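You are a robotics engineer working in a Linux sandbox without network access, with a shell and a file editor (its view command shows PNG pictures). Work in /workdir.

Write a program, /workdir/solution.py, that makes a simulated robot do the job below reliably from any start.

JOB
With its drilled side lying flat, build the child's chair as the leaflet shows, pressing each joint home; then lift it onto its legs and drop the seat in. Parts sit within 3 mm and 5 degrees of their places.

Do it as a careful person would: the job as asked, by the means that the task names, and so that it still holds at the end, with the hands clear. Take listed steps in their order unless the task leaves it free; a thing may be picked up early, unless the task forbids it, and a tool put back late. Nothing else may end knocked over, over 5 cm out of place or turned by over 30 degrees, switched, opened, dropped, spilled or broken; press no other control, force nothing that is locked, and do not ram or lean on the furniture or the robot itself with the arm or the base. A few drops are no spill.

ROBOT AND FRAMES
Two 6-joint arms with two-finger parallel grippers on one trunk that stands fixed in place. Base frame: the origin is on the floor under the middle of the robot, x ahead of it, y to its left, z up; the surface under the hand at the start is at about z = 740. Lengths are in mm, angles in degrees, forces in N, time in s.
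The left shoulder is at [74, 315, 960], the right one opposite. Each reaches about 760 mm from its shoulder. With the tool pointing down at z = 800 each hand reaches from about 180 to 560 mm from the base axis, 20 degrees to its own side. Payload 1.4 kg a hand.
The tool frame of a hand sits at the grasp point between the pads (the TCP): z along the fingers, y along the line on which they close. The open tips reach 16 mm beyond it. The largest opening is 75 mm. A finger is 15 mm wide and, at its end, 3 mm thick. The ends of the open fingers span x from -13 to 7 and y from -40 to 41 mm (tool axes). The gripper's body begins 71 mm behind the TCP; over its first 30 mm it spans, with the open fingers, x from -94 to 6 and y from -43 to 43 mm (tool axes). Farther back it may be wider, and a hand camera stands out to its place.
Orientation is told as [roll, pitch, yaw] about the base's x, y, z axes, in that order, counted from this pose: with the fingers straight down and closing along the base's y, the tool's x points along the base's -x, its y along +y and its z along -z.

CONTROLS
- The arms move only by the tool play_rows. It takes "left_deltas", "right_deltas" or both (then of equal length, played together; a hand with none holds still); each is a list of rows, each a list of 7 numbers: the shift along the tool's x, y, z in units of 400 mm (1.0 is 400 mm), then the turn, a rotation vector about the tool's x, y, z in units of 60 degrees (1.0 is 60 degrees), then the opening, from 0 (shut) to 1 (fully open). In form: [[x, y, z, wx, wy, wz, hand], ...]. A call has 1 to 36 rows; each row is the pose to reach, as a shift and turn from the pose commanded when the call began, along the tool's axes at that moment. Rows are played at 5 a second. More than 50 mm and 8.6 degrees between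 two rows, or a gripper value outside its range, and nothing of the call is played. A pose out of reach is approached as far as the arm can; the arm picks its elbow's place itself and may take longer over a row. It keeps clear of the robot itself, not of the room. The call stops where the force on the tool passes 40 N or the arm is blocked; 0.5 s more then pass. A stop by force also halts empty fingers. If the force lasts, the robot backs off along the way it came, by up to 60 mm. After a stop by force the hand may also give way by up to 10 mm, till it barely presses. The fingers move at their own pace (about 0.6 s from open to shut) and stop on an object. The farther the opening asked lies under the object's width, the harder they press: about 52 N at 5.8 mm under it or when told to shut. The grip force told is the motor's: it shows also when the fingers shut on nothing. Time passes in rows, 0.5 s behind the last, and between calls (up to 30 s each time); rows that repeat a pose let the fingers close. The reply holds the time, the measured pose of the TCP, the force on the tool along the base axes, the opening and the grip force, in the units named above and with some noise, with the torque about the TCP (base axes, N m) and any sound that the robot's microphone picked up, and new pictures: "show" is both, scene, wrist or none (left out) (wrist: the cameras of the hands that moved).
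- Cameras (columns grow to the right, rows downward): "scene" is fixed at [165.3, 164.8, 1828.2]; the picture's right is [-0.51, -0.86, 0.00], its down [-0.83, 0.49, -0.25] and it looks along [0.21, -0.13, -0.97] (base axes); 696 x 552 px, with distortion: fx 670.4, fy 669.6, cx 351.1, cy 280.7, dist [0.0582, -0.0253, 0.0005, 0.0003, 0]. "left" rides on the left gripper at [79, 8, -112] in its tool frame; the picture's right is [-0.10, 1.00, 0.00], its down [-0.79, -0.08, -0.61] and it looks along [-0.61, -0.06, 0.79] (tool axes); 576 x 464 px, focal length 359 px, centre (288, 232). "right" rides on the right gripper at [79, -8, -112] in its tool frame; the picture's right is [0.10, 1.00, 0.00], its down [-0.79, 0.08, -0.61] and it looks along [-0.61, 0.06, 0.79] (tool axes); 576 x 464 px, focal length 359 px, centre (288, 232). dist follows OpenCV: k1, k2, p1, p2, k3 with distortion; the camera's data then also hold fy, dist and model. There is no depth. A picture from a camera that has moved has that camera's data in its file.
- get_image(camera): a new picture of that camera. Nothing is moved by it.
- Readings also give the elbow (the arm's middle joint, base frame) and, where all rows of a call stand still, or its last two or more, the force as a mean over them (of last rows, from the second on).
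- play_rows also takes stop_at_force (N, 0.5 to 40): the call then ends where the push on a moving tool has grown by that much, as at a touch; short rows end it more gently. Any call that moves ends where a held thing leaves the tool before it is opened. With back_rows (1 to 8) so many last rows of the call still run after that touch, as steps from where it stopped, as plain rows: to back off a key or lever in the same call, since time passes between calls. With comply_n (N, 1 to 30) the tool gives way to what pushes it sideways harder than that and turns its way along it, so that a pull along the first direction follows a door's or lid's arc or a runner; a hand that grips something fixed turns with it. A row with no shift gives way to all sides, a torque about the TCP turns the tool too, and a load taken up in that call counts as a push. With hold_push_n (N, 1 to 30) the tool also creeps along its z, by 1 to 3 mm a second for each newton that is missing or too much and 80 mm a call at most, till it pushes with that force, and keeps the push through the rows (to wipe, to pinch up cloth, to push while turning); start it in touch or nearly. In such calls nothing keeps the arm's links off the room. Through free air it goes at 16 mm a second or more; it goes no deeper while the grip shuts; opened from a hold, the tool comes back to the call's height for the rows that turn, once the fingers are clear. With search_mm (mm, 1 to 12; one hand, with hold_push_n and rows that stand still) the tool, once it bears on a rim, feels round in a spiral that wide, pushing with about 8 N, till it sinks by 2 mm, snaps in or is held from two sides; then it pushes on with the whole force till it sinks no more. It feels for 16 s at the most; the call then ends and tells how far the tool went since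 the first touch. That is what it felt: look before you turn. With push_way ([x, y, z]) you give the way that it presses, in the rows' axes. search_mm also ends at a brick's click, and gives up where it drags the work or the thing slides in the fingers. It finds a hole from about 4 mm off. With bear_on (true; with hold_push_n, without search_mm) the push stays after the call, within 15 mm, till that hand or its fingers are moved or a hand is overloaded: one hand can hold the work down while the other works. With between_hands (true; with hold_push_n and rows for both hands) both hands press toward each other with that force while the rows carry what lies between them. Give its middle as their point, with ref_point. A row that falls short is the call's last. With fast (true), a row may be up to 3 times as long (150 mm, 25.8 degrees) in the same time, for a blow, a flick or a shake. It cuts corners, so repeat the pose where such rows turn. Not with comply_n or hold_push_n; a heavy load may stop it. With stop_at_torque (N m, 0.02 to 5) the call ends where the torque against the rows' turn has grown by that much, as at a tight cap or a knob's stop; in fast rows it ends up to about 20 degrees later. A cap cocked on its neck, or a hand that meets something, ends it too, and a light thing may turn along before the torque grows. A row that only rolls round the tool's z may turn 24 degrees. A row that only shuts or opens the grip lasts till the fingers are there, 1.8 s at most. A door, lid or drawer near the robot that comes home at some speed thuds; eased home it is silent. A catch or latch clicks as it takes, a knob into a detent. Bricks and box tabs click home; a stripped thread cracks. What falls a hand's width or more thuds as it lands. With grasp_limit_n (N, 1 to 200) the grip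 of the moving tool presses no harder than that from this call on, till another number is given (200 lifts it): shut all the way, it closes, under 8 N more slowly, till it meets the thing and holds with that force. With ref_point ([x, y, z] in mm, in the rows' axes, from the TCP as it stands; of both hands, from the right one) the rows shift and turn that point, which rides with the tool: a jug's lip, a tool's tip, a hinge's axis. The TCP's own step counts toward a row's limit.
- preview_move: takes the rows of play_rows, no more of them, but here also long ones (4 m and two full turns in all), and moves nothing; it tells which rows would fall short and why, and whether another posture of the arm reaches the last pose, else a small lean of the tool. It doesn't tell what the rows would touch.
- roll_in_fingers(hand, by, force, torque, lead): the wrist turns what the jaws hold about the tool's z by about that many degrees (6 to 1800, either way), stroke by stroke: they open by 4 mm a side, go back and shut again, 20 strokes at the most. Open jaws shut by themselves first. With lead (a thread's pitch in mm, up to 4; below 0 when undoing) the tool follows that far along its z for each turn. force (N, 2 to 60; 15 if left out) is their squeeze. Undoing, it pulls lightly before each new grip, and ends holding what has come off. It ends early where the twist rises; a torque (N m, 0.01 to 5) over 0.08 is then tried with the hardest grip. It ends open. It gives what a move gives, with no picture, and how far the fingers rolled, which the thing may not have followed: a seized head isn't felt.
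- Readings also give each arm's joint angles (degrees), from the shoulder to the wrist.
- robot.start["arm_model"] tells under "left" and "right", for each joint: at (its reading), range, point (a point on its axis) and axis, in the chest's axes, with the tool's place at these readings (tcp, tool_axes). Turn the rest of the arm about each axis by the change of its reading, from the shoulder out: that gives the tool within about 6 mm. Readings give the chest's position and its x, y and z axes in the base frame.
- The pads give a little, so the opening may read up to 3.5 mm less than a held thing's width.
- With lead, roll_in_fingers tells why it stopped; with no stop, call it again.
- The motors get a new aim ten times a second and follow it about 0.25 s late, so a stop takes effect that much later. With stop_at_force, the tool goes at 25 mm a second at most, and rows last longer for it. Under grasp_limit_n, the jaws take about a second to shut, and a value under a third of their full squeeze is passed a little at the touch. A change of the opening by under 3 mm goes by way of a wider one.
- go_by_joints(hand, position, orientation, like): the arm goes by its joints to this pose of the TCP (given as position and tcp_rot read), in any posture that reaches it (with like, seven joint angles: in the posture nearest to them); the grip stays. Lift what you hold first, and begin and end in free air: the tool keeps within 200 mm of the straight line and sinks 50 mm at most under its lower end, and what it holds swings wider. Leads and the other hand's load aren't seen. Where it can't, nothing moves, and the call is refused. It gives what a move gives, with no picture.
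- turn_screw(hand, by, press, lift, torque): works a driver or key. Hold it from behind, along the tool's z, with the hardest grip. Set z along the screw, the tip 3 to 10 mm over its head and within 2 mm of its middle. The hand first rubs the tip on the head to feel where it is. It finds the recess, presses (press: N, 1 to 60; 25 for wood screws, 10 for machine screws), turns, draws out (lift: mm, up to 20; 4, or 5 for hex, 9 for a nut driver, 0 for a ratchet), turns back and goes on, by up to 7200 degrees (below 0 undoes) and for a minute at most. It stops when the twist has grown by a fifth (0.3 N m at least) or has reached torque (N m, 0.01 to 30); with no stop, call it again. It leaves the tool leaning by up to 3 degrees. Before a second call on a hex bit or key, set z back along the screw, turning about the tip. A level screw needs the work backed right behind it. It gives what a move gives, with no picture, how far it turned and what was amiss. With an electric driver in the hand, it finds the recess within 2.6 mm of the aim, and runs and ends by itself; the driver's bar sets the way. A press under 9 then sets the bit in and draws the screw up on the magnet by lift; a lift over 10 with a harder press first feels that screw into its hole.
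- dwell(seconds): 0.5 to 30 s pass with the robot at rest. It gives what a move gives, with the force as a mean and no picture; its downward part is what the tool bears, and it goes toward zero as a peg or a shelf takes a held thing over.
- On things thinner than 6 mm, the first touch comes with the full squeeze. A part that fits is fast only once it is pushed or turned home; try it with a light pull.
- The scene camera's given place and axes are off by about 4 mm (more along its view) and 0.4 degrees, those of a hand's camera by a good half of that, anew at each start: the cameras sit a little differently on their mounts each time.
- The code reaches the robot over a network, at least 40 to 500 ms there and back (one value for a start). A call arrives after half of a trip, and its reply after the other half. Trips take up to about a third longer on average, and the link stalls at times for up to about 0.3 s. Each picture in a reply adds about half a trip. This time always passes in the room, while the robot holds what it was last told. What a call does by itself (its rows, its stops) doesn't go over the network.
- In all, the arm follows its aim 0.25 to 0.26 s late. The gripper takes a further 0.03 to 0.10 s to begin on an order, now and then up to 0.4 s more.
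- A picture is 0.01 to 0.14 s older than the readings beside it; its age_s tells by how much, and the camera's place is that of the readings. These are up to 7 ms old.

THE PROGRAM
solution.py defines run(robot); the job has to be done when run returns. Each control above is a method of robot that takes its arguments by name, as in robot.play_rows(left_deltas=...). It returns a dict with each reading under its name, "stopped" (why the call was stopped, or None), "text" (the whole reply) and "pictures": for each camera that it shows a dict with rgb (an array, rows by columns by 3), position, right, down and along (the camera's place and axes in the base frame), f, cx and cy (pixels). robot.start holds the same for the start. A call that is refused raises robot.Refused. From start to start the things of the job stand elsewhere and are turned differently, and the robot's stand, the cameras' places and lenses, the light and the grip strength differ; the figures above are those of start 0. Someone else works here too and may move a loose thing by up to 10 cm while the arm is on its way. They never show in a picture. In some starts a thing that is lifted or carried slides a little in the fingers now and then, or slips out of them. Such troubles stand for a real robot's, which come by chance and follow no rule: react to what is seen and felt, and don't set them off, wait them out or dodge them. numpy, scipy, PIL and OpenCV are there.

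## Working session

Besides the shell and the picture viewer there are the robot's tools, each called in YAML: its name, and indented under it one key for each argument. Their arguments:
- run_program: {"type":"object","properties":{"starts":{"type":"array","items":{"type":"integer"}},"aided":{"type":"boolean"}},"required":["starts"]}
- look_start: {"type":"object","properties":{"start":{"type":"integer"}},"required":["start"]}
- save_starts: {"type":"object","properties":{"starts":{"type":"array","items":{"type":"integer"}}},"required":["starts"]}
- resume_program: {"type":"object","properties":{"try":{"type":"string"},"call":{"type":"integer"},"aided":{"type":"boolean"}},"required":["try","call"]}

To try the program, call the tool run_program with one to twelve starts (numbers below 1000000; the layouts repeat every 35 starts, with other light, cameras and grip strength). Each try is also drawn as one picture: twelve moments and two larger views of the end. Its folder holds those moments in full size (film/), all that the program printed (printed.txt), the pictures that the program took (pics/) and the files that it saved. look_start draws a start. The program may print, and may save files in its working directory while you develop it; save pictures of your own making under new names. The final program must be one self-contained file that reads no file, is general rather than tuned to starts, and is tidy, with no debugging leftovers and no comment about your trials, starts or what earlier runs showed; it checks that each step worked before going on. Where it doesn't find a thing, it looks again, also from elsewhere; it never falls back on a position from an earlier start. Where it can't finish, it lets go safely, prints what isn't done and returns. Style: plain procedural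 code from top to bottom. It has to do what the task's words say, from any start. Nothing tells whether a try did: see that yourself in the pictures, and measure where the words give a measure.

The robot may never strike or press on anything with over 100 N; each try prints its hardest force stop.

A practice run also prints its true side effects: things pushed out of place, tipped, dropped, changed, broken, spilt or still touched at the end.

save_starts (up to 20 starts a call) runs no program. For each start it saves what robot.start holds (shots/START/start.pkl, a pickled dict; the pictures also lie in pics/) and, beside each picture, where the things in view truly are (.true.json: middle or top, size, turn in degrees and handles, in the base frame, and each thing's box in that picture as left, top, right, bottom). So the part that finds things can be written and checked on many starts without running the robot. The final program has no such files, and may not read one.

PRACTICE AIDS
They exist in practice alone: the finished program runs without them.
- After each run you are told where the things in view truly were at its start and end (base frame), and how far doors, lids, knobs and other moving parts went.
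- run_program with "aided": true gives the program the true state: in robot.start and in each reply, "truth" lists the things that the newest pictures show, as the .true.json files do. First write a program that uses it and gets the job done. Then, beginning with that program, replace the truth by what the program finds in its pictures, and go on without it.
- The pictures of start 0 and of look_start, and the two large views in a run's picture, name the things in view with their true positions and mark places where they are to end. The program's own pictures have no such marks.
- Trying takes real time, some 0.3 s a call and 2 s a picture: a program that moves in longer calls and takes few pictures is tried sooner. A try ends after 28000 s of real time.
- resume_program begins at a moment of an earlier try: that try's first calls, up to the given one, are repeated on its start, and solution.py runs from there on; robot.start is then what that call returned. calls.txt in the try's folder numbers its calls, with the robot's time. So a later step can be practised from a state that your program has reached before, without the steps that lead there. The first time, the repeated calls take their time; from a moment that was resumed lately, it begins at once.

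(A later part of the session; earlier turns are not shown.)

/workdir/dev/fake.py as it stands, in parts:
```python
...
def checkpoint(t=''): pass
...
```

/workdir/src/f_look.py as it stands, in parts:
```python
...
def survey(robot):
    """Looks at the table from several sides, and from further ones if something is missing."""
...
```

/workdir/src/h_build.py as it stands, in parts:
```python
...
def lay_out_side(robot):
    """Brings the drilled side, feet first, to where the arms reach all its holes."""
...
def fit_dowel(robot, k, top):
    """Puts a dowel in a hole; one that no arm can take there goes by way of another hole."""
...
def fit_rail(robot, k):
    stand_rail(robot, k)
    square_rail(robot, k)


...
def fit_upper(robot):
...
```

```bash
cd /workdir; cat src/d_zfind.py src/f_look.py
```

```text
# ---------------------------------------------------------------- finding things

GRID = np.stack(np.meshgrid(np.arange(100, 860, 2.0), np.arange(-760, 660, 2.0), indexing="ij"), -1)


def silhouette(view, shapes):
    """Which pixels of a view the shapes cover."""
    image = np.zeros(view["rgb"].shape[:2], np.uint8)
    back = inv(view["T"])
    for T, solids in shapes:
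        for s in solids:
            X = apply(back @ T, s["corners"])
            if (np.abs(X[:, :2]).max(1) > 1.1 * X[:, 2]).any():
                X = apply(back @ T, s["points"])
                X = X[np.abs(X[:, :2]).max(1) < 1.1 * X[:, 2]]
            if len(X):
                cv2.fillConvexPoly(image, cv2.convexHull(np.round(project(view, X) * 16).astype(np.int32)), 1, shift=4)
    return image


def grown(mask, cells):
    return cv2.dilate(mask.astype(np.uint8), np.ones((2 * cells + 1,) * 2)) > 0


def evidence(view, name, colour):
    """For each pixel: above 0 if it has this colour and no other thing explains it, below 0 on bare mat."""
    others = [(where(n), [s for s in THINGS[n]["solids"] if s["colour"] != OTHER and min(s["colour"], PALE) == colour])
              for n in bodies() if not rides_on(n, name)]
    bare = cv2.erode(1 - view["kinds"][..., 0], np.ones((3, 3)))
    return -2 * bare + view["kinds"][..., colour] * ~grown(silhouette(view, others), 2)


def slice_at(view, layer, height):
    """A picture layer carried onto a level plane, and where the view sees that plane."""
    seen, pixels = in_picture(view, apply(inv(view["T"]), np.dstack([GRID, np.full(GRID.shape[:2], height)])))
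    return sample(layer, pixels), seen & (sample(view["hidden"].astype(np.uint8), pixels) == 0)


def footprint(shapes, size=GRID.shape[:2], origin=GRID[0, 0]):
    """The shapes from above, drawn on a grid of 2 mm."""
    image = np.zeros(size, np.uint8)
    for T, solids in shapes:
        for s in solids:
            cells = (apply(T, s["corners"])[:, 1::-1] - origin[::-1]) / 2
            cv2.fillConvexPoly(image, cv2.convexHull(np.round(cells * 16).astype(np.int32)), 1, shift=4)
    return image > 0


def likely_poses(views, parts, rest, turn, allowed):
    """Scores and poses at which a thing may lie that rests in the pose rest, turned by up to turn."""
    corners = apply(rest, np.vstack([s["corners"] for solids, _ in parts for s in solids]))
    maps = []
    for _, layers in parts:
        values, seen = zip(*(slice_at(view, layer, corners[:, 2].max() - 3) for view, layer in zip(views, layers)))
        maps.append(((np.array(values) * seen).sum(0) / np.maximum(np.sum(seen, axis=0), 1)).astype(np.float32))
    half = int(np.linalg.norm(corners[:, :2], axis=1).max() / 2) + 6
    best, best_yaw = np.zeros(GRID.shape[:2], np.float32), np.zeros(GRID.shape[:2])
    for yaw in np.arange(0, turn, max(3 * DEG, 3 / half)):
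        score = 0
        for (solids, _), values in zip(parts, maps):
            body = footprint([(pose(rot(2, yaw)) @ rest, solids)], (2 * half + 1,) * 2, np.full(2, -2.0 * half))
            rim = grown(body, 4) & ~body
            kernel = (body / body.sum() - 0.4 * rim / rim.sum()) / len(parts)
            score = score + cv2.filter2D(values, -1, kernel.astype(np.float32)) * allowed
        best_yaw[score > best] = yaw
        best = np.maximum(best, score)
    poses, least = [], max(0.3, 0.7 * best.max())
    while best.max() > least and len(poses) < 5:
        cell = np.unravel_index(best.argmax(), best.shape)
        poses.append((best[cell], pose(rot(2, best_yaw[cell]), (*GRID[cell], 0)) @ rest))
        best[np.linalg.norm(GRID - GRID[cell], axis=2) < 30] = 0
        best[footprint([(poses[-1][1], solids) for solids, _ in parts])] = 0
    return poses


def covered(views, parts, T):
    """The evidence that a thing covers in the views, and how many pixels that is."""
    total = np.zeros(2)
    for solids, layers in parts:
        for view, layer in zip(views, layers):
            mask = silhouette(view, [(T, solids)]) & ~view["hidden"]
            total += np.array([cv2.mean(layer, mask)[0], 1]) * cv2.countNonZero(mask)
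    return total


def best_fit(views, name, rests, turn, allowed, tilt=0):
    """The pose, out of those that the rests give, in which a thing explains the views best, or None."""
    solids = [s for s in THINGS[name]["solids"] if s["colour"] != OTHER][:1 if name == "tray" else 4]
    parts = [([s for s in solids if min(s["colour"], PALE) == colour], [evidence(view, name, colour) for view in views])
             for colour in {min(s["colour"], PALE) for s in solids}]
    size = max(s["radius"] for s in solids)
    fits = []
    for rest in rests:
        for promise, T in likely_poses(views, parts, rest, turn, allowed):
            score = covered(views, parts, T)
            for step in np.geomspace(10, 1, 250 if tilt else 120):
                v = RANDOM.normal(size=6) * (1, 1, tilt, tilt / size, tilt / size, 1 / size) * step * RANDOM.integers(0, 2, 6)
                other = pose(twist(v)[:3, :3] @ T[:3, :3], T[:3, 3] + v[:3])
                score, T = max((score, T), (covered(views, parts, other), other), key=lambda pair: pair[0][0])
            note('    cand', name, T[:3, 3], heading(T) / DEG, promise, score[0], score[0] / (score[1] + 1))  #DEV
            if score[0] > (0.3, 0.6)[len(solids) > 1] * score[1] + 10:
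                fits.append((promise * score[0] ** 2 / score[1], T))
    return max(fits, key=lambda fit: fit[0])[1] if fits else None


def merged(views):
    """One scene view out of several, with the arms left out where possible."""
    shown = np.array([~view["hidden"] for view in views], np.float32)[..., None] + 1e-4
    rgb = sum(view["rgb"] * weight for view, weight in zip(views, shown)) / shown.sum(0)
    return dict(views[0], hidden=shown.max(0)[..., 0] < 1, **sorted_pixels("scene", rgb))


def mat_map(views):
    """Where any of the views shows the bare mat."""
    mat = np.zeros(GRID.shape[:2], bool)
    for view in views:
        values, seen = slice_at(view, view["green"], TABLE)
        mat |= ~grown(~(seen & (values > 0.5)), 2)
    return grown(mat, 2)


# ---------------------------------------------------------------- looking around

JOB = {}
SURVEY = (((15, -8, 98, 78, 0, 0), (-30, -20, 112, 80, 0, 0)), ((-20, -15, 105, 80, 0, 0), (-3, -20, 112, 80, 0, 0)),
          ((-50, 0, 90, 75, 0, 0), (-20, 12, 80, 80, 0, 70)), ((-35, 12, 80, 80, 0, 70), (-25, 12, 80, 80, 0, -70)),
          ((-15, 12, 80, 80, 0, -70), (20, -15, 105, 80, 0, 0)), ((60, -25, 85, 70, 0, 0), (45, 5, 85, 75, 0, 0)),
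          ((100, -25, 85, 70, 0, 0), (-100, -25, 85, 70, 0, 0)), ((0, -40, 100, 80, 0, 0), (0, -40, 100, 80, 0, 0)))


def picture(robot, camera):
    return make_view(camera, robot.get_image(camera=camera)["pictures"][camera])


def view_in(reply, camera):
    return make_view(camera, reply["pictures"][camera])


def viewpoint(hand, points, distance, way):
    """Joint readings from which a hand's camera sees the points unhindered, looking about along way."""
    target, options = np.mean(points, axis=0), []
    for _ in range(700):
        yaw, lean, roll = RANDOM.uniform((-70, -25, -100), (70, 75, 100)) * DEG
        T, far = tool_pose((0, 0, 0), bearing(hand, target) + yaw, lean, roll), distance * RANDOM.uniform(0.95, 1.45) ** 2
        sight = T[:3, :3] @ (-0.34, 0, 0.94)
        T[:3, 3] = target - far * sight - T[:3, :3] @ camera_mount(hand)[:3, 3]
        q = inverse(hand, T)
        if leeway(q) > 6 * DEG:
            cost = np.linalg.norm(sight - way) + np.log(far) + 0.08 * np.abs(q - ARMS[hand]["q"]).sum()
            options.append((cost, T, target - far * sight))
    around = obstacles(hand)
    shapes = [(where(n), THINGS[n]["solids"]) for n in bodies()] + present_arm(PARTNER[hand])
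    for _, T, eye in sorted(options, key=lambda option: option[0]):
        q = joints_for(hand, T)
        if (cast(shapes, eye, points - eye)[0] > 0.93).mean() > 0.7 and clearance(hand, q, around, 55, cargo(hand)) >= 55:
            return q
    return None


def downward(yaw, dip):
    return np.array([np.cos(yaw) * np.cos(dip), np.sin(yaw) * np.cos(dip), -np.sin(dip)])


def look_at(robot, hand, points, distance, swerve=0.0, dip=55 * DEG):
    """Takes a hand's camera to where it sees the points. Gives the view, or None."""
    points = np.atleast_2d(points)
    q = viewpoint(hand, points, distance, downward(bearing(hand, points[0]) + swerve, dip))
    return None if q is None else view_in(travel(robot, hand, q, "wrist"), hand)


def discover(views, name, solids, rests, turn, allowed):
    """Enters a thing where the views show it, unless it is known already."""
    if name not in bodies():
        put(name, np.eye(4), np.zeros(6), solids=solids)
        T = best_fit(views, name, rests, turn, allowed)
        if T is None:
            THINGS[name]["lost"] = True
        else:
            put(name, T, lying(6, 1.5))
    return name in bodies()


def convex(mask):
    image = np.zeros(mask.shape, np.uint8)
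    cv2.fillConvexPoly(image, cv2.convexHull(cv2.findNonZero(mask.astype(np.uint8))), 1)
    return image > 0


def calibrate(replies):
    """Learns from the wrist pictures of earlier replies, beginning with those that show the most."""
    shots = []
    for reply, hand in itertools.product(replies, SIDE):
        take_readings(reply)
        view = view_in(reply, hand)
        if THINGS[hand + " camera"].get("sighted", 0) < 3:
            THINGS[hand + " camera"]["sighted"] = THINGS[hand + " camera"].get("sighted", 0) + sight_fingers(view)
        shots.append((outline(view, parts_known())["weight"].sum(), reply, view))
    for _, reply, view in sorted(shots, key=lambda shot: -shot[0]):
        take_readings(reply)
        track(view)
    take_readings(replies[-1])
    return [view for _, _, view in shots]


def plug_marks(views, name):
    """How pale a frame is at its holes: plugs show on the side that has none."""
    pale = []
    for view in views:
        seen, pixels = in_picture(view, apply(inv(view["T"]) @ where(name), np.c_[HOLES, np.full(6, 9)][None]))
        pale.extend(sample(view["kinds"], pixels)[seen & (sample(view["hidden"].astype(np.uint8), pixels) == 0), PALE])
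    return np.mean(pale)


def enter_dowels(views):
    """The tray is nearly square: its dowels tell which way it lies."""
    def wood(T):
        masks = [silhouette(view, [(T @ shift(x, y, 25), DOWEL) for x, y in SOCKETS]) & ~view["hidden"] for view in views]
        return sum((view["kinds"][..., 3] * mask).sum() for view, mask in zip(views, masks)) / sum(m.sum() for m in masks)

    note('tray', [wood(where("tray") @ S) for S in turns(4)[:2]])  #DEV
    put("tray", max((where("tray") @ S for S in turns(4)[:2]), key=wood), lying(3, 1))
    for k, (x, y) in enumerate(SOCKETS):
        put(f"dowel {k}", shift(x, y, 25), spread(0.3, 0.5), "tray", DOWEL)


def enter_room(mat):
    """Notes the table's near edge and fences off all beyond the parts that is not bare mat."""
    free = mat | grown(footprint([(where(n), THINGS[n]["solids"]) for n in parts_known()]), 22)
    free = ~grown(~grown(free, 8), 8)
    JOB["table"], JOB["edge"] = convex(mat), GRID[np.argmax(mat.sum(1) > 40), 0, 0]
    first = np.searchsorted(GRID[:, 0, 0], JOB["edge"] + 150)
    ends = GRID[first + np.argmin(np.vstack([free[first:-1], np.zeros(free.shape[1], bool)]), axis=0), 0, 0]
    fence = [box((ends[k:k + 35].min(), 900), (GRID[0, k, 1], GRID[0, k, 1] + 70), (TABLE, 1000))
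             for k in range(0, len(ends) - 35, 35) if ends[k:k + 35].min() > JOB["edge"] + 160]
    put("room", np.eye(4), np.zeros(6), solids=fence)
    note('edge', JOB['edge'], [tuple(s['corners'][0, :2].astype(int).tolist()) for s in fence])  #DEV


def digest(start, replies):
    """Finds all parts, and the errors of the arms, from the pictures of the survey."""
    scenes = []
    for reply in [start] + replies:
        take_readings(reply)
        scenes.append(view_in(reply, "scene"))
    views = [merged(scenes)]
    for _ in range(2):
        table = convex(mat_map(views))
        for name, solids, height in (("seat", SEAT, 69), ("lower", FRAME, 9), ("upper", FRAME, 9)):
            discover(views, name, solids, [S @ shift(0, 0, TABLE + height) for S in turns(8)], np.pi / 4, table)
        if not parts_known():
            raise Mishap("no part of the chair is in sight")
        track(views[0])
        views[1:] = calibrate(replies)
        if len(parts_known()) == 3:
            break
    table = convex(mat_map(views))
    discover([v for v in views if v["camera"] != "right"], "tray", TRAY, [shift(0, 0, TABLE)], np.pi / 2, table)
    for k in (4, 5, 0, 1, 2, 3):
        rest = pose(rot(1, np.pi / 2), (0, 0, TABLE + RAIL_WIDTHS[k] / 2))
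        discover([v for v in views if v["camera"] != "left"], f"rail {k}", RAILS[RAIL_WIDTHS[k]], [rest], np.pi, table)
    return views


def survey(robot):
    """Looks at the table from several sides, and from further ones if something is missing."""
    begin_belief(robot.start)
    for offset in (0, 12, -12):
        replies = []
        for joints in SURVEY:
            rows = {hand: list(rows_along(hand, [ARMS[hand]["aim"], (q + offset * np.eye(6)[0]) * DEG], 44))
                    for hand, q in zip(SIDE, joints)}
            replies.append(play(robot, {hand: aims + aims[-1:] for hand, aims in rows.items()}, "both"))
        DEV['survey'] = replies; _pk.dump((robot.start, replies), open('survey.pkl', 'wb'))  #DEV
        views = digest(robot.start, replies)
        missing = [name for name, thing in THINGS.items() if thing["lost"]]
        if not missing:
            break
    else:
        raise Mishap("not found: " + ", ".join(missing))
    conclude(views)


def conclude(views):
    note('plugs', plug_marks(views, "lower"), plug_marks(views, "upper"))  #DEV
    if plug_marks(views, "lower") > plug_marks(views, "upper"):
        THINGS["lower"], THINGS["upper"] = THINGS["upper"], THINGS["lower"]
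    for k in range(6):
        relabel(f"rail {k}", pose(rot(0, np.pi * (where(f"rail {k}")[0, 2] > 0))))
    enter_dowels([view for view in views if view["camera"] == "left"])
    enter_room(mat_map(views))
```

```bash
cd /workdir; cat src/g_handle.py src/h_build.py
```

```text
# ---------------------------------------------------------------- choosing a grasp

WOOD = 5.4e-6
SPARE = 17
NO_PLAN = {"cost": np.inf}


def cheapest_first(options):
    return sorted((option for option in options if option[0] < np.inf), key=lambda option: option[0])


def strain(hand, T):
    """A cost that grows as a pose nears the end of the arm's reach."""
    free = leeway(inverse(hand, inv(THINGS[hand + " base"]["T"]) @ T) - BELIEF["mean"][ARMS[hand]["at"]][:6])
    return np.inf if free < 3 * DEG else max(0, 1 - free / (25 * DEG)) ** 2


def crowding(hand, T, around, opening):
    """A cost that grows as the arm comes near the obstacles."""
    room = clearance(hand, joints_for(hand, T), around, 22, opening=opening)
    return np.inf if room < 8 else 2 * (1 - room / 22) ** 2


def exits(T):
    """Directions in which open fingers may leave a grasp: back along the tool, or more upward."""
    ways = np.array([up * UP - (1 - up) * T[:3, 2] for up in (0, 0.3, 0.6, 1)])
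    return ways / np.linalg.norm(ways, axis=1)[:, None]


def way_out(hand, T, distance):
    around, options = obstacles(hand, partner=False), []
    for k, way in enumerate(exits(T)):
        poses = [shift(*way * s) @ T for s in np.linspace(0, distance, 5)[1:]]
        costs = [min(strain(hand, P) + 4 * crowding(hand, P, around, ARMS[hand]["opening"]), 20) for P in poses]
        options.append((0.1 * k + np.mean(costs), way))
    return cheapest_first(options)[0][1]


def choose(hands, name, grasps, stations, rise):
    """The best way to hold a thing at each of several stations and to raise it there. A grasp is a cost,
    a tool pose in the thing's frame and a width; a station lists costs and poses that would do for the thing."""
    options, load = [], placed(cargo(name))
    for hand, (cost, G, width) in itertools.product(hands, grasps):
        ranked = []
        for station in stations:
            reached = []
            for c, T in cheapest_first((c + strain(hand, T @ G), T) for c, T in station):
                away = (shift(*way * 50) @ T @ G for way in exits(T @ G))
                tools = [T @ G, shift(0, 0, rise) @ T @ G, next((P for P in away if strain(hand, P) < 1), None)]
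                reached.append((np.inf if tools[2] is None else c + strain(hand, tools[1]), T, tools))
            ranked.append(cheapest_first(reached))
            if not ranked[-1]:
                break
        else:
            if gap_between(placed([(G, LINKS[6])]), load, 8) >= 8:
                options.append((cost + sum(poses[0][0] for poses in ranked), ranked,
                                {"name": name, "cost": cost, "hand": hand, "G": G, "width": width, "poses": []}))
    best, around = NO_PLAN, {hand: obstacles(hand, name, False) for hand in hands}
    for bound, ranked, plan in cheapest_first(options):
        for poses in ranked:
            bound -= poses[0][0]
            least, chosen = best["cost"] - bound, None
            for cost, T, tools in poses:
                for P, share in zip(tools, (1, 0.5, 0.5)):
                    if cost < least:
                        cost += share * crowding(plan["hand"], P, around[plan["hand"]], plan["width"] + SPARE)
                if cost < least:
                    least, chosen = cost, T
            if chosen is None:
                break
            bound += least
            plan["poses"].append(chosen)
        else:
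            best = dict(plan, cost=bound)
    return best


def heft(carrier):
    """The centre of mass and the weight of the wood that rides on a hand or a part."""
    pieces = [(apply(T, s["middle"]), np.ptp(s["corners"], axis=0).prod() * WOOD) for T, solids in cargo(carrier) for s in solids]
    centres, weights = zip(*pieces)
    return np.average(centres, axis=0, weights=weights), sum(weights)


def free_spots(name, spots, gap):
    """Those of the poses at which a thing rests safely on the table, this far from all else and with nothing over it."""
    around, load, centre = obstacles("right", name, False), cargo(name), heft(name)[0]
    ring = np.array([S[:2, 0] * 50 for S in turns(8)])
    for T in spots:
        cells = np.clip((apply(T, centre)[:2] + ring - GRID[0, 0]) / 2, 0, np.array(GRID.shape[:2]) - 1).astype(int)
        if JOB["table"][tuple(cells.T)].all() and all(
                gap_between(placed([(shift(0, 0, z) @ T @ S, s) for S, s in load]), around, gap) >= gap for z in (0, 45)):
            yield T


# ---------------------------------------------------------------- handling


def sees(view, name):
    return track(view).get(name, 0) >= 0.5


def support_of(name):
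    """The thing on the table that carries this one."""
    while THINGS[name]["parent"] in THINGS:
        name = THINGS[name]["parent"]
    return name


def grasp(robot, plan):
    """Takes hold of a thing as planned. Gives the hand."""
    if plan is NO_PLAN:
        raise Mishap("no arm gets at the part")
    name, hand, G, width = (plan[key] for key in ("name", "hand", "G", "width"))
    note('plan', name, hand, float(plan["cost"]), G[:3, 2], G[:3, 3], *[(joints_for(hand, T @ G) / DEG).round() for T in plan["poses"]])  #DEV
    arm = ARMS[hand]
    park(robot, PARTNER[hand])
    arm["opening"] = min(width + SPARE, 75)
    way = way_out(hand, where(name) @ G, 50)
    reply = travel(robot, hand, joints_for(hand, shift(*way * 50) @ where(name) @ G), "wrist")
    loosen(support_of(name), lying(3, 1))
    if not sees(view_in(reply, hand), name):
        raise Mishap(f"{name} is not where it was")
    if not sees(view_in(ease(robot, hand, shift(*way * min(3 * width, 38)) @ where(name) @ G, "wrist", 0.8), hand), name):
        raise Mishap(f"{name} is not where it was")
    for _ in range(3):
        ease(robot, hand, where(name) @ G, learn=0.4)
        if apart(where(hand), where(name) @ G)[0] < 1.2 + width / 20:
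            break
    if apart(where(hand), where(name) @ G)[0] > 5:
        raise Mishap(f"the fingers do not get round {name}")
    set_jaws(robot, hand, 0)
    note('grasped', name, arm['gap'], truth(name))  #DEV
    if not width - 4.5 < arm["gap"] < width + 3:
        raise Mishap(f"the fingers missed {name}")
    attach(name, hand)
    arm.update({"holds": name, "width": arm["gap"], "empty bias": arm["bias"]})
    loosen(name, spread((0.4, 1.2, 0.4), 1.5), where(hand))
    return hand


def check_hold(hand):
    if ARMS[hand]["gap"] < ARMS[hand]["width"] - 3:
        raise Mishap(f"{ARMS[hand]['holds']} has slipped out of the fingers")


def lift(robot, hand, height):
    """Raises what a hand holds, drawing it out first if something overhangs it, and sees how it sits in the fingers."""
    name = ARMS[hand]["holds"]
    ARMS[hand]["burden"] = heft(hand)
    if name.startswith("rail"):
        draws = [shift(-s, 0, 2) for s in range(0, 80, 8)]
        clear = next(free_spots(name, [D @ where(name) for D in draws], 5), where(name))
        if apart(clear, where(name))[0] > 5:
            ease(robot, hand, clear @ inv(THINGS[name]["T"]))
    reply = glide(robot, hand, shift(0, 0, height) @ where(hand), "wrist", 8)
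    check_hold(hand)
    track(view_in(reply, hand))
    note('lifted', truth(name), where(hand)[:3, 3], ARMS[hand]['force'], ARMS[hand]['burden'])  #DEV


def release(robot, hand, onto):
    """Lets go of a thing that now rests on another, or on the table, and draws back."""
    arm = ARMS[hand]
    name, heavy = arm["holds"], arm["burden"][1] > 0.3
    attach(name, onto)
    arm.update(holds=None, burden=(np.zeros(3), 0.0), bias=arm["empty bias"])
    if heavy:
        ease(robot, hand, where(hand))
    set_jaws(robot, hand, arm["width"] + SPARE + 1)
    loosen(name, spread(1, 1))
    return glide(robot, hand, shift(*way_out(hand, where(hand), 50) * 50) @ where(hand), "wrist", 9)


def mate(robot, hand, base, S, tip, depth, watcher=None):
    """Lowers what a hand holds to the pose S in the frame of base. Its point tip engages this far above home."""
    name = ARMS[hand]["holds"]

    def goal(height):
        return where(base) @ shift(0, 0, height) @ S @ inv(THINGS[name]["T"])

    def offset():
        return apply(inv(where(base)) @ where(name), tip) - apply(S, tip)

    def look(reply):
        check_hold(hand)
        shares = track(view_in(reply, hand))
        if watcher:
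            shares = track(picture(robot, watcher))
        note('look', offset(), doubt(name, base, apply(where(name), tip)), shares.get(name), shares.get(base), truth(name), truth(base))  #DEV

    reply = travel(robot, hand, joints_for(hand, goal(depth + 22)), "wrist")
    loosen(name, spread(0.5, 1), where(hand))
    loosen(support_of(base), lying(3, 1))
    if watcher:
        track(view_in(reply, hand))
        point = apply(where(base) @ S, tip)
        look_at(robot, watcher, point + np.outer((depth + 2, depth + 10, depth + 18), UP), 190, dip=35 * DEG)
    look(reply)
    for attempt in range(4):
        for _ in range(4):
            look(ease(robot, hand, goal(depth + 5), "wrist", 0.7))
            if np.hypot(*offset()[:2]) < 0.9:
                break
        for height in (depth - 11, -2, -5):
            ease(robot, hand, goal(max(height, offset()[2] - 18)), pace=5)
            note('entered', offset(), truth(name))  #DEV
            if offset()[2] < 2:
                return
            if offset()[2] > depth - 1:
                break
    raise Mishap(f"{name} does not go home")


def set_down(robot, hand, T):
    """Lays what a hand holds on the table at the pose T."""
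    name = ARMS[hand]["holds"]
    travel(robot, hand, joints_for(hand, shift(0, 0, 40) @ T @ inv(THINGS[name]["T"])))
    track(view_in(ease(robot, hand, shift(0, 0, 25) @ T @ inv(THINGS[name]["T"]), "wrist", 0.7), hand))
    check_hold(hand)
    ease(robot, hand, T @ inv(THINGS[name]["T"]))
    reply = release(robot, hand, None)
    put(name, T, lying(3, 1.5))
    if not sees(view_in(reply, hand), name):
        raise Mishap(f"{name} is not where it was laid")


def carry(robot, plan, T):
    hand = grasp(robot, plan)
    lift(robot, hand, 45)
    set_down(robot, hand, T)


# ---------------------------------------------------------------- the drilled side


def frame_grasps():
    """Grasps from above, across the pale rail or a leg of a side frame, about where it balances."""
    spots = [(abs(y + 23) / 30, (-28, y, 1), np.pi / 2, 36) for y in (-38, -23, -8)] + [(0.5, (-44, y, 1), 0, 28) for y in (-96, 96)]
    return [(cost + abs(lean) / 150, tool_pose(point, yaw + flip, lean * DEG) @ shift(0, 0, -10), width)
            for cost, point, yaw, width in spots for flip in (0, np.pi) for lean in range(-50, 51, 10)]


def awkwardness(T):
    """Nothing if the arms reach all joints of a side frame at this pose."""
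    far = np.linalg.norm((apply(T, (*HOLES[5], 0)) - shoulder("right"))[:2])
    near = max(380, JOB["edge"] + 140)
    return max(0, far - 555) / 30 + max(0, near - T[0, 3]) / 12 + max(0, T[0, 3] - 430) / 20 + max(0, abs(heading(T)) / DEG - 8) / 6


def lay_out_side(robot):
    """Brings the drilled side, feet first, to where the arms reach all its holes."""
    while awkwardness(where("lower")) > 0.5:
        now = where("lower")
        spots = [pose(rot(2, yaw * DEG), (x, now[1, 3] + y, TABLE + 9))
                 for x in range(380, 441, 12) for y in range(-48, 49, 8) for yaw in (0, 3, -3, 7, -7, 12, -12, 18, -18, 25, -25)]
        spots = list(free_spots("lower", [T for T in spots if awkwardness(T) < awkwardness(now) - 0.4], 9))
        station = [(awkwardness(T) + abs(heading(T)) + cost, T)
                   for cost, some in ((0, free_spots("lower", spots, 20)), (0.4, spots)) for T in some]
        plan = choose(SIDE, "lower", frame_grasps(), [[(0, now)], station], 45)
        if plan is NO_PLAN:
            return
        carry(robot, plan, plan["poses"][1])


# ---------------------------------------------------------------- dowels


def rail_place(k):
    return shift(*HOLES[k], 119)


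def unsettle(name):
    """Allows for the play of a standing rail, and for the frame under it having slid."""
    if name != "lower":
        S = rail_place(int(name[-1])) @ pose(rot(2, heading(THINGS[name]["T"])))
        put(name, S, spread((0.6, 0.6, 0.5), (0.2, 0.2, 3)), "lower")
    loosen("lower", lying(2.5, 0.8))


def socket(k, top):
    """The part that has a hole, a dowel's pose in it, and its depth."""
    return (f"rail {k}", shift(0, 0, 104), 26) if top else ("lower", shift(*HOLES[k], 15), 14)


def dowel_in(hole):
    base, S, _ = hole
    return next((name for name in bodies() if THINGS[name]["solids"] is DOWEL and THINGS[name]["parent"] == base
                 and apart(THINGS[name]["T"], S)[0] < 20), None)


def plan_dowel(name, source, hole):
    grasps = [(abs(lean - 25) / 60, tool_pose((0, 0, 18), 0, lean * DEG) @ shift(0, 0, -8), 8) for lean in range(-5, 66, 10)]
    plans = []
    for hand in SIDE:
        stations = [[(0.3 * abs(wrapped(heading(T @ S) - bearing(hand, T[:3, 3]))), T @ S) for S in turns(24)]
                    for T in (source, where(hole[0]) @ hole[1])]
        plans.append(choose([hand], name, grasps, stations, 48))
    return min(plans, key=lambda plan: plan["cost"])


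def move_dowel(robot, name, hole):
    base, _, depth = hole
    plan = plan_dowel(name, where(name), hole)
    if plan is NO_PLAN:
        raise Mishap(f"no arm can take {name} to its hole")
    relabel(name, inv(where(name)) @ plan["poses"][0])
    S = inv(where(base)) @ plan["poses"][1]
    hand = grasp(robot, plan)
    lift(robot, hand, 45)
    mate(robot, hand, base, S, (0, 0, -20), depth)
    press(robot, hand, where(name)[:3, 3], 8)
    reply = release(robot, hand, base)
    put(name, S, spread(0.3, 0.5), base)
    loosen("lower", lying(2.5, 0.8))
    shares = track(view_in(reply, hand))
    note('placed', shares.get(name), truth(name), truth('lower'))  #DEV


def fit_dowel(robot, k, top):
    """Puts a dowel in a hole; one that no arm can take there goes by way of another hole."""
    hole = socket(k, top)
    name = min((n for n in bodies() if THINGS[n]["parent"] == "tray"), key=lambda n: where(n)[0, 3] + where(n)[1, 3] / 10)
    direct = plan_dowel(name, where(name), hole)["cost"]
    if direct > 1.8:
        stops = [socket(j, top) for j in range(6) if j != k and not dowel_in(socket(j, top))]
        relays = cheapest_first((max(plan_dowel(name, where(name), stop)["cost"],
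                                     plan_dowel(name, where(stop[0]) @ stop[1], hole)["cost"]), stop) for stop in stops)
        if relays and relays[0][0] < direct - 0.6:
            move_dowel(robot, name, relays[0][1])
    move_dowel(robot, name, hole)


# ---------------------------------------------------------------- rails


def rail_grasps(name, heights, leans):
    """Grasps across a lying rail. The leans are those of the tool once the rail stands."""
    half = THINGS[name]["solids"][0]["corners"].max(0)
    flat = int(abs(where(name)[2, 1]) > 0.7)
    return [(abs(z) / 400, turns(4)[flat] @ tool_pose((min(0, half[flat] - 20), 0, z), 0, lean * DEG, roll), 2 * half[1 - flat])
            for z in heights for lean in leans for roll in (0, np.pi)]


def either_way(T, cost=0.0):
    return [(cost, T @ S) for S in turns(2)]


def plan_squaring(k, T):
    grasps = [(abs(lean) / 100 + 0.1 * (n % 2), tool_pose((0, 0, 102), n * np.pi / 2, lean * DEG), (18, RAIL_WIDTHS[k])[n % 2])
              for n in range(4) for lean in range(-60, 71, 10)]
    ends = [(0.2 * apart(end, T)[1], end) for _, end in either_way(where("lower") @ rail_place(k))]
    return choose(SIDE, f"rail {k}", grasps, [[(0, T)], ends], 0)


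def plan_standing(k, sources):
    grasps = rail_grasps(f"rail {k}", (-60, -30, 0, 30, 60, 90), range(35, 116, 10))
    stands = [where("lower") @ rail_place(k) @ S for S in turns(24)[:12]]
    stands = cheapest_first(option for T in stands for option in either_way(T, plan_squaring(k, T)["cost"]))
    return choose(SIDE, f"rail {k}", grasps, [stands, sources], 50)


def plan_laying(name, spot):
    grasps = [(cost, S @ G, width) for cost, G, width in rail_grasps(name, (-50, 0, 50), range(60, 121, 15)) for S in turns(2)
              if (where(name) @ S)[2, :3] @ G[:3, 2] < 0]
    return choose(SIDE, name, grasps, [[(0, spot)], [(0, where(name))]], 45)


def lay_handier(robot, k, cost_now):
    """Lays a rail where it can be taken up more easily, if there is such a place."""
    name = f"rail {k}"
    now = where(name)
    spots = (pose(rot(2, yaw) @ now[:3, :3], (x, y, now[2, 3]))
             for x, y, yaw in RANDOM.uniform((250, -600, -np.pi), (650, 400, np.pi), (4000, 3)))
    layings = ((plan_laying(name, spot), spot) for spot in free_spots(name, spots, 18))
    layings = list(itertools.islice((pair for pair in layings if pair[0] is not NO_PLAN), 50))
    least = min((plan["cost"] for plan, _ in layings), default=0)
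    then = plan_standing(k, [option for plan, spot in layings for option in either_way(spot, 0.5 * (plan["cost"] - least))])
    if then["cost"] < cost_now - 0.8:
        carry(robot, *min(layings, key=lambda pair: apart(pair[1], then["poses"][1])[0]))


def stand_rail(robot, k):
    name = f"rail {k}"
    plan = plan_standing(k, either_way(where(name)))
    if plan["cost"] > 2.6:
        lay_handier(robot, k, plan["cost"])
        plan = plan_standing(k, either_way(where(name)))
    if plan is NO_PLAN:
        raise Mishap(f"no arm can take {name} to its dowel")
    relabel(name, inv(where(name)) @ plan["poses"][1])
    S = inv(where("lower")) @ plan["poses"][0]
    hand = grasp(robot, plan)
    lift(robot, hand, 50)
    mate(robot, hand, "lower", shift(0, 0, 1) @ S, (0, 0, -110), 25, PARTNER[hand])
    reply = release(robot, hand, "lower")
    unsettle(name)
    track(view_in(reply, hand))
    shares = track(picture(robot, PARTNER[hand]))
    note('placed', shares.get(name), untwist(inv(S) @ THINGS[name]["T"]) / spread(1, 1), truth(name), truth('lower'))  #DEV


def square_rail(robot, k):
    """Takes a standing rail by its top, turns it in line with the leg and presses it home."""
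    name = f"rail {k}"
    plan, back = plan_squaring(k, where(name)), inv(where("lower"))
    HEARD.clear()
    hand = grasp(robot, plan)
    S = back @ plan["poses"][1]
    for _ in range(3):
        reply = ease(robot, hand, where("lower") @ S @ inv(THINGS[name]["T"]), "wrist", pace=10)
        loosen("lower", lying(1.5, 0.5))
        track(view_in(reply, hand))
        note('twisted', untwist(inv(where("lower") @ S) @ where(name)) / spread(1, 1), truth(name), truth('lower'))  #DEV
        if abs(heading(inv(where("lower") @ S) @ where(name))) < 1.2 * DEG:
            break
    for force in (12, 20, 28):
        press(robot, hand, where(name)[:3, 3], force)
        if "snap" in HEARD:
            break
    reply = release(robot, hand, "lower")
    unsettle(name)
    shares = track(view_in(reply, hand))
    note('squared', shares.get(name), untwist(inv(S) @ THINGS[name]["T"]) / spread(1, 1), truth(name), truth('lower'))  #DEV


def fit_rail(robot, k):
    stand_rail(robot, k)
    square_rail(robot, k)


# ---------------------------------------------------------------- the second side

UPPER_PLACE = shift(0, 0, 238)


def fit_upper(robot):
    hand = grasp(robot, choose(SIDE, "upper", frame_grasps(), [[(0, where("upper"))], [(0, where("lower") @ UPPER_PLACE)]], 36))
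    lift(robot, hand, 50)
    checkpoint('upper held')  #DEV
    mate(robot, hand, "lower", shift(0, 0, 1) @ UPPER_PLACE, (*HOLES[1], -9), 13, PARTNER[hand])
    checkpoint('upper on')  #DEV
    reply = release(robot, hand, "lower")
    track(view_in(reply, hand))
```

```bash
cd /workdir; cat dev/mk.sh dev/trace.py dev/e9.py dev/fake.py dev/sim.py dev/off.py dev/layouts.py; cat /tmp/a.py; ls runs shots
```

```text
#!/bin/bash
# usage: mk.sh experiment.py
cd /workdir; (echo 'import os; os.environ["OMP_NUM_THREADS"]=os.environ["OPENBLAS_NUM_THREADS"]="1"'; cat src/[a-y]_*.py dev/trace.py dev/$1; cat <<'F'

def run(robot):
    import traceback
    t0=_time.time()
    try: main(Logged(robot))
    except Exception: note(traceback.format_exc()); print(traceback.format_exc()[-500:])
    finally:
        note('wall',_time.time()-t0,'cpu',_time.process_time()); checkpoint('end'); _pk.dump((robot.start,DEV['log']),open('log.pkl','wb'))
F
) > solution.py; python3 -m py_compile solution.py
import pickle as _pk, time as _time
DEV={'n':0,'log':[],'draw':True,'out':None,'t':0}
np.set_printoptions(precision=2,suppress=True,linewidth=220)
def note(*a):
    if DEV['out'] is None: DEV['out']=open('notes.txt','w',buffering=1)
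    print(f"[{DEV['t']:.0f}s c{len(DEV['log'])}]",*[(round(float(x),2) if isinstance(x,(float,np.floating)) else x) for x in a],file=DEV['out'])
def trace_view(view,shares):
    DEV['n']+=1
    note('  view',DEV['n'],view['camera'],len(shares),' '.join(f'{k}:{v:.2f}' for k,v in shares.items() if (v<.7 and THINGS[k]['parent']!='tray') or THINGS[k]['parent'] in ARMS))
    if not DEV['draw']: return
    names=[n for n in bodies() if THINGS[n]['solids'][0]['colour']!=OTHER]
    im=cv2.resize((255*(view['rgb']/255)**.7).astype('u1'),None,fx=1.5,fy=1.5,interpolation=cv2.INTER_CUBIC)[...,::-1].copy()
    if names:
        l=outline(view,names)
        if len(l['X']):
            t,g=find_edges(view,l['pixels'],l['normals'],l['kind'],3)
            for p,ok in zip(l['pixels'],g&(abs(t)<1.5)): cv2.circle(im,tuple(int(x) for x in (((p+.5)*1.5-.5)*16)),14,(0,255,0) if ok else (0,0,255),-1,cv2.LINE_AA,4)
    cv2.imwrite(f"v{DEV['n']:03d}_{view['camera']}.jpg",im,[cv2.IMWRITE_JPEG_QUALITY,85])
def dump_state():
    return _pk.dumps(({k:{a:b for a,b in v.items() if a!='solids'} for k,v in THINGS.items()},{k:solid_key(v['solids']) for k,v in THINGS.items()},ARMS,LENSES,BELIEF,globals().get('JOB')))
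def _named(): return dict(FRAME=FRAME,DOWEL=DOWEL,TRAY=TRAY,SEAT=SEAT,TRUNK=TRUNK,**{f'R{w}':v for w,v in RAILS.items()})
def solid_key(s):
    for k,v in _named().items():
        if s is v: return k
    return s
def load_state(b):
    t,s,a,l,be,j=_pk.loads(b); THINGS.clear(); THINGS.update(t); ARMS.update(a); LENSES.update(l); BELIEF.update(be)
    if j is not None: JOB.update(j)
    for k in t: THINGS[k]['solids']=_named()[s[k]] if isinstance(s[k],str) else s[k]
def checkpoint(tag=''):
    note('CHECKPOINT',tag); open(f"state{len(DEV['log']):04d}.pkl",'wb').write(dump_state())
class Logged:
    def __init__(s,r): s.r=r; s.start=r.start; s.Refused=r.Refused
    def __getattr__(s,k):
        def f(**kw):
            r=getattr(s.r,k)(**kw); DEV['t']=r.get('time',DEV['t']); DEV['log'].append((k,kw,{a:b for a,b in r.items() if a!='pictures'}))
            if r.get('truth'): DEV['truth']=r['truth']
            ex=[l for l in r['text'].split('\n') if not l.startswith(('time','left_','right_','chest','left joints','right joints','stops so far'))]
            if ex and k!='get_image': note('   >>',' | '.join(ex))
            return r
        return f
def truth(name):
    T=where(name); key={'dowel':'dowel','lower':'left side','upper':'right side','seat':'drop-in','tray':'zzz'}.get(name.split()[0]) or {36:'pine',18:'thin',48:'wide'}[RAIL_WIDTHS[int(name[-1])]]
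    c=[t for t in DEV.get('truth',[]) if key in t['name']]
    if not c: return '|-'
    t=min(c,key=lambda t:np.linalg.norm(t['centre']-T[:3,3]))
    if np.linalg.norm(t['centre']-T[:3,3])>30 and ' ' in name: return '|-'
    return f"|{name} T{[int(x) for x in t['centre']]} y{t['yaw']:.0f} t{t['tilt']} d{(T[:3,3]-t['centre']).round(1)}"
def resume(robot,path):
    load_state(open('/workdir/runs/'+path,'rb').read()); take_readings(robot.start)
def main(robot):
    resume(robot,'017_start0/state0046.pkl')
    for k in (1,2,3,5,4):
        park(robot,'left')
        stand_rail(robot,k); checkpoint('stood')
        square_rail(robot,k); checkpoint('squared')
exec(open('/workdir/dev/sim.py').read())
import collections
ROWS=[0]
def play(robot,aims,show='none',**o):
    for h,rows in aims.items():
        a=ARMS[h]; prev=a['aim']
        for q in rows:
            d,an=apart(forward(h,prev),forward(h,q)); prev=q
            assert d<50 and an<8.6*DEG,('step',d,an/DEG)
        a['aim']=q=rows[-1]
        for _ in range(6): q=q+a['aim']-aim_at(h,q)
        a.update(q=q,terms=error_terms(h,q,0),gap=a['opening'] or WIDTH[0]); ROWS[0]+=len(rows)+5
    HEARD.append('snap')
    return {'short':False}
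WIDTH=[0]; _grasp=grasp
def grasp(robot,plan,*a): WIDTH[0]=plan.get('width'); return _grasp(robot,plan,*a)
_release=release
def release(*a,**k): r=_release(*a,**k); WIDTH[0]=0; return r
def track(view,names=None): return {n:1 for n in THINGS}
def view_in(r,c): return {}
def picture(r,c): return {}
def checkpoint(t=''): pass
PLANS=[]
def note(*a):
    if 'plan' in a[0]: PLANS.append(a)
def trial(s,steps,seed=0,verbose=False):
    setup(s,seed); PLANS.clear(); ROWS[0]=0; t=time.time(); res='ok'
    try:
        for f,*a in steps: f(None,*a)
    except Mishap as e: res=f'FAIL {f.__name__} {a} {e}'
    fl=lambda p:next((f'{x:.1f}' for x in p if isinstance(x,float)),'')
    print(s,where('lower')[:2,3],res,f'{time.time()-t:.0f}s sim {ROWS[0]/5:.0f}',' '.join(p[1][0]+''.join(x[0].upper() for x in p if isinstance(x,str) and x in SIDE)+fl(p) for p in PLANS),flush=True)
    if verbose:
        for p in PLANS: print('  ',*p)
_route=route
def route(hand,goal,*a):
    try: return _route(hand,goal,*a)
    except Mishap:
        pickle.dump((dump_state(),hand,goal),open(f'/tmp/sim/route{int(time.time()*10)%100000}.pkl','wb')); raise
exec(open('/workdir/dev/off.py').read())
sys.path.insert(0,'/workdir/dev'); from layouts import layout
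os.makedirs('/tmp/sim',exist_ok=True); os.chdir('/tmp/sim')
START=pickle.load(open('/workdir/shots/0/start.pkl','rb'))
np.set_printoptions(precision=0)
def setup(s,seed=0):
    rng=np.random.default_rng(s*100+seed); fresh(); JOB.clear(); begin_belief(START); L=layout(s)
    g=lambda k:[t for t in sorted(L,key=lambda t:-t['centre'][1]) if k in t['name']]
    P=lambda t:pose(rot(2,(t['yaw']+90)*DEG),t['centre'])
    ox,oy=np.array(g('drop-in')[0]['centre'][:2])-(575,-280); Z=np.zeros(6)
    for h in SIDE:
        a=ARMS[h]; BELIEF['mean'][a['at']][:6]=rng.normal(size=6)*(.7,.7,.7,2,2,2)*DEG; a.update(q=REST[h],aim=REST[h],terms=error_terms(h,REST[h],0))
    put('seat',shift(575+ox,-280+oy,809),Z,solids=SEAT); put('lower',P(g('left side')[0]),Z,solids=FRAME)
    for _ in range(200):
        put('upper',pose(rot(2,0),(378+ox+rng.uniform(-30,30),262+oy+rng.uniform(0,8),749)),Z,solids=FRAME)
        if gap_between(placed([(where('upper'),FRAME)]),placed([(where('lower'),FRAME)]),10)>=10: break
    put('tray',shift(494+ox,330+oy,740),Z,solids=TRAY)
    for k,(x,y) in enumerate(SOCKETS): put(f'dowel {k}',shift(x,y,25),Z,'tray',DOWEL)
    for k in range(6):
        if k<2: T=P(g('pine')[k]); y=T[1,3]
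        else: y-=rng.uniform(42,62); T=pose(rot(2,rng.normal()*3*DEG),(308+ox+rng.uniform(-32,32),y,740+RAIL_WIDTHS[k]/2))
        put(f'rail {k}',T@pose(rot(1,-np.pi/2)),Z,solids=RAILS[RAIL_WIDTHS[k]])
    put('room',np.eye(4),Z,solids=[box((645+ox,1000),(-100+oy,430+oy),(740,1000)),box((850+ox,1000),(-700,700),(740,1000))])
    JOB['edge']=150+ox; JOB['table']=(GRID[...,0]>150+ox)&(GRID[...,1]<450+oy)
    return ox,oy
import os; os.environ["OMP_NUM_THREADS"]=os.environ["OPENBLAS_NUM_THREADS"]="1"
import glob,pickle,sys,time
exec(''.join(open(f).read() for f in sorted(glob.glob('/workdir/src/[a-y]_*.py')))+open('/workdir/dev/trace.py').read())
def fresh():
    THINGS.clear(); ARMS.clear(); LENSES.clear(); BELIEF.update(mean=np.zeros(0),cov=np.zeros((0,0)))
import json,glob,numpy as np
def layout(s):
    out={}
    for f in glob.glob(f'/workdir/shots/{s}/pics/*.true.json'):
        d=json.load(open(f))
        for t in d['things']: out[(t['name'],tuple(t['centre']))]=t
    return list(out.values())
if __name__=='__main__':
  for s in range(35):
    L=layout(s); f=lambda k:' '.join(f"({t['centre'][0]:.0f},{t['centre'][1]:.0f},{t['yaw']+90:.0f})" for t in sorted(L,key=lambda t:-t['centre'][1]) if k in t['name'])
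    print(s,'L',f('left side'),'U',f('right side'),'S',f('drop-in'),'P',f('pine'),'T',f('thin'),'W',f('wide'))
exec(open('/workdir/dev/fake.py').read())
steps=[(lay_out_side,)]+[(fit_dowel,k,False) for k in (5,4,1,3,0,2)]+[(fit_rail,k) for k in (0,1,2,3,5,4)]+[(fit_dowel,k,True) for k in (5,4,1,3,0,2)]+[(fit_upper,)]
for s in map(int,sys.argv[1:]): trial(s,steps)
runs:
003_start0
004_start0
004_start5
005_start0
006_start0
007_start0
008_start0
009_start0
009_start11
009_start15
009_start16
009_start21
009_start24
009_start27
009_start3
009_start30
009_start31
009_start4
009_start8
010_start0
010_start21
010_start27
010_start31
011_start0
012_start0
013_start0
014_start0
015_start0
016_start0
017_start0
018_start0

shots:
0
1
10
11
12
13
14
15
16
17
18
19
2
20
21
22
23
24
25
26
27
28
29
3
30
31
32
33
34
4
5
6
7
8
9
```

View /workdir/start0/pics/000_scene.png

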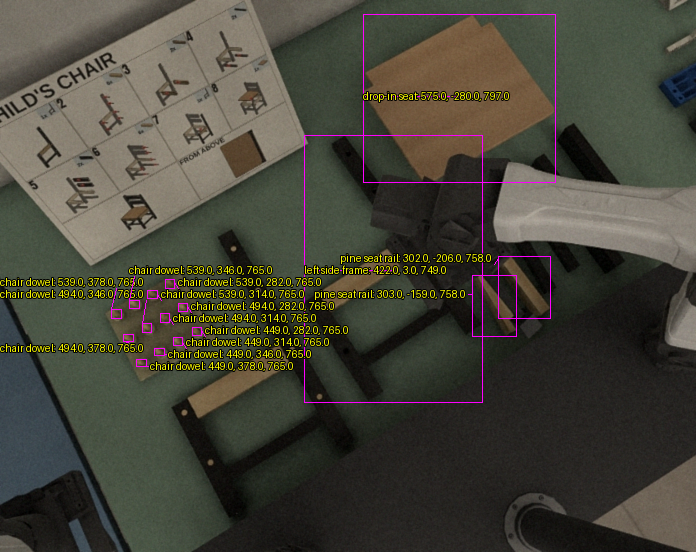

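```bash
cd /workdir; cat > dev/e10.py <<'F'
def main(robot):
    survey(robot); checkpoint('surveyed')
    lay_out_side(robot); checkpoint('laid')
    for k in (5,4,1,3,0,2): fit_dowel(robot,k,False)
    checkpoint('dowels')
    for k in (0,1,2,3,5,4): fit_rail(robot,k); checkpoint('rail')
    for k in (5,4,1,3,0,2): fit_dowel(robot,k,True)
    checkpoint('top dowels')
    fit_upper(robot)
F
dev/mk.sh e10.py
```

```text
(no output)
```

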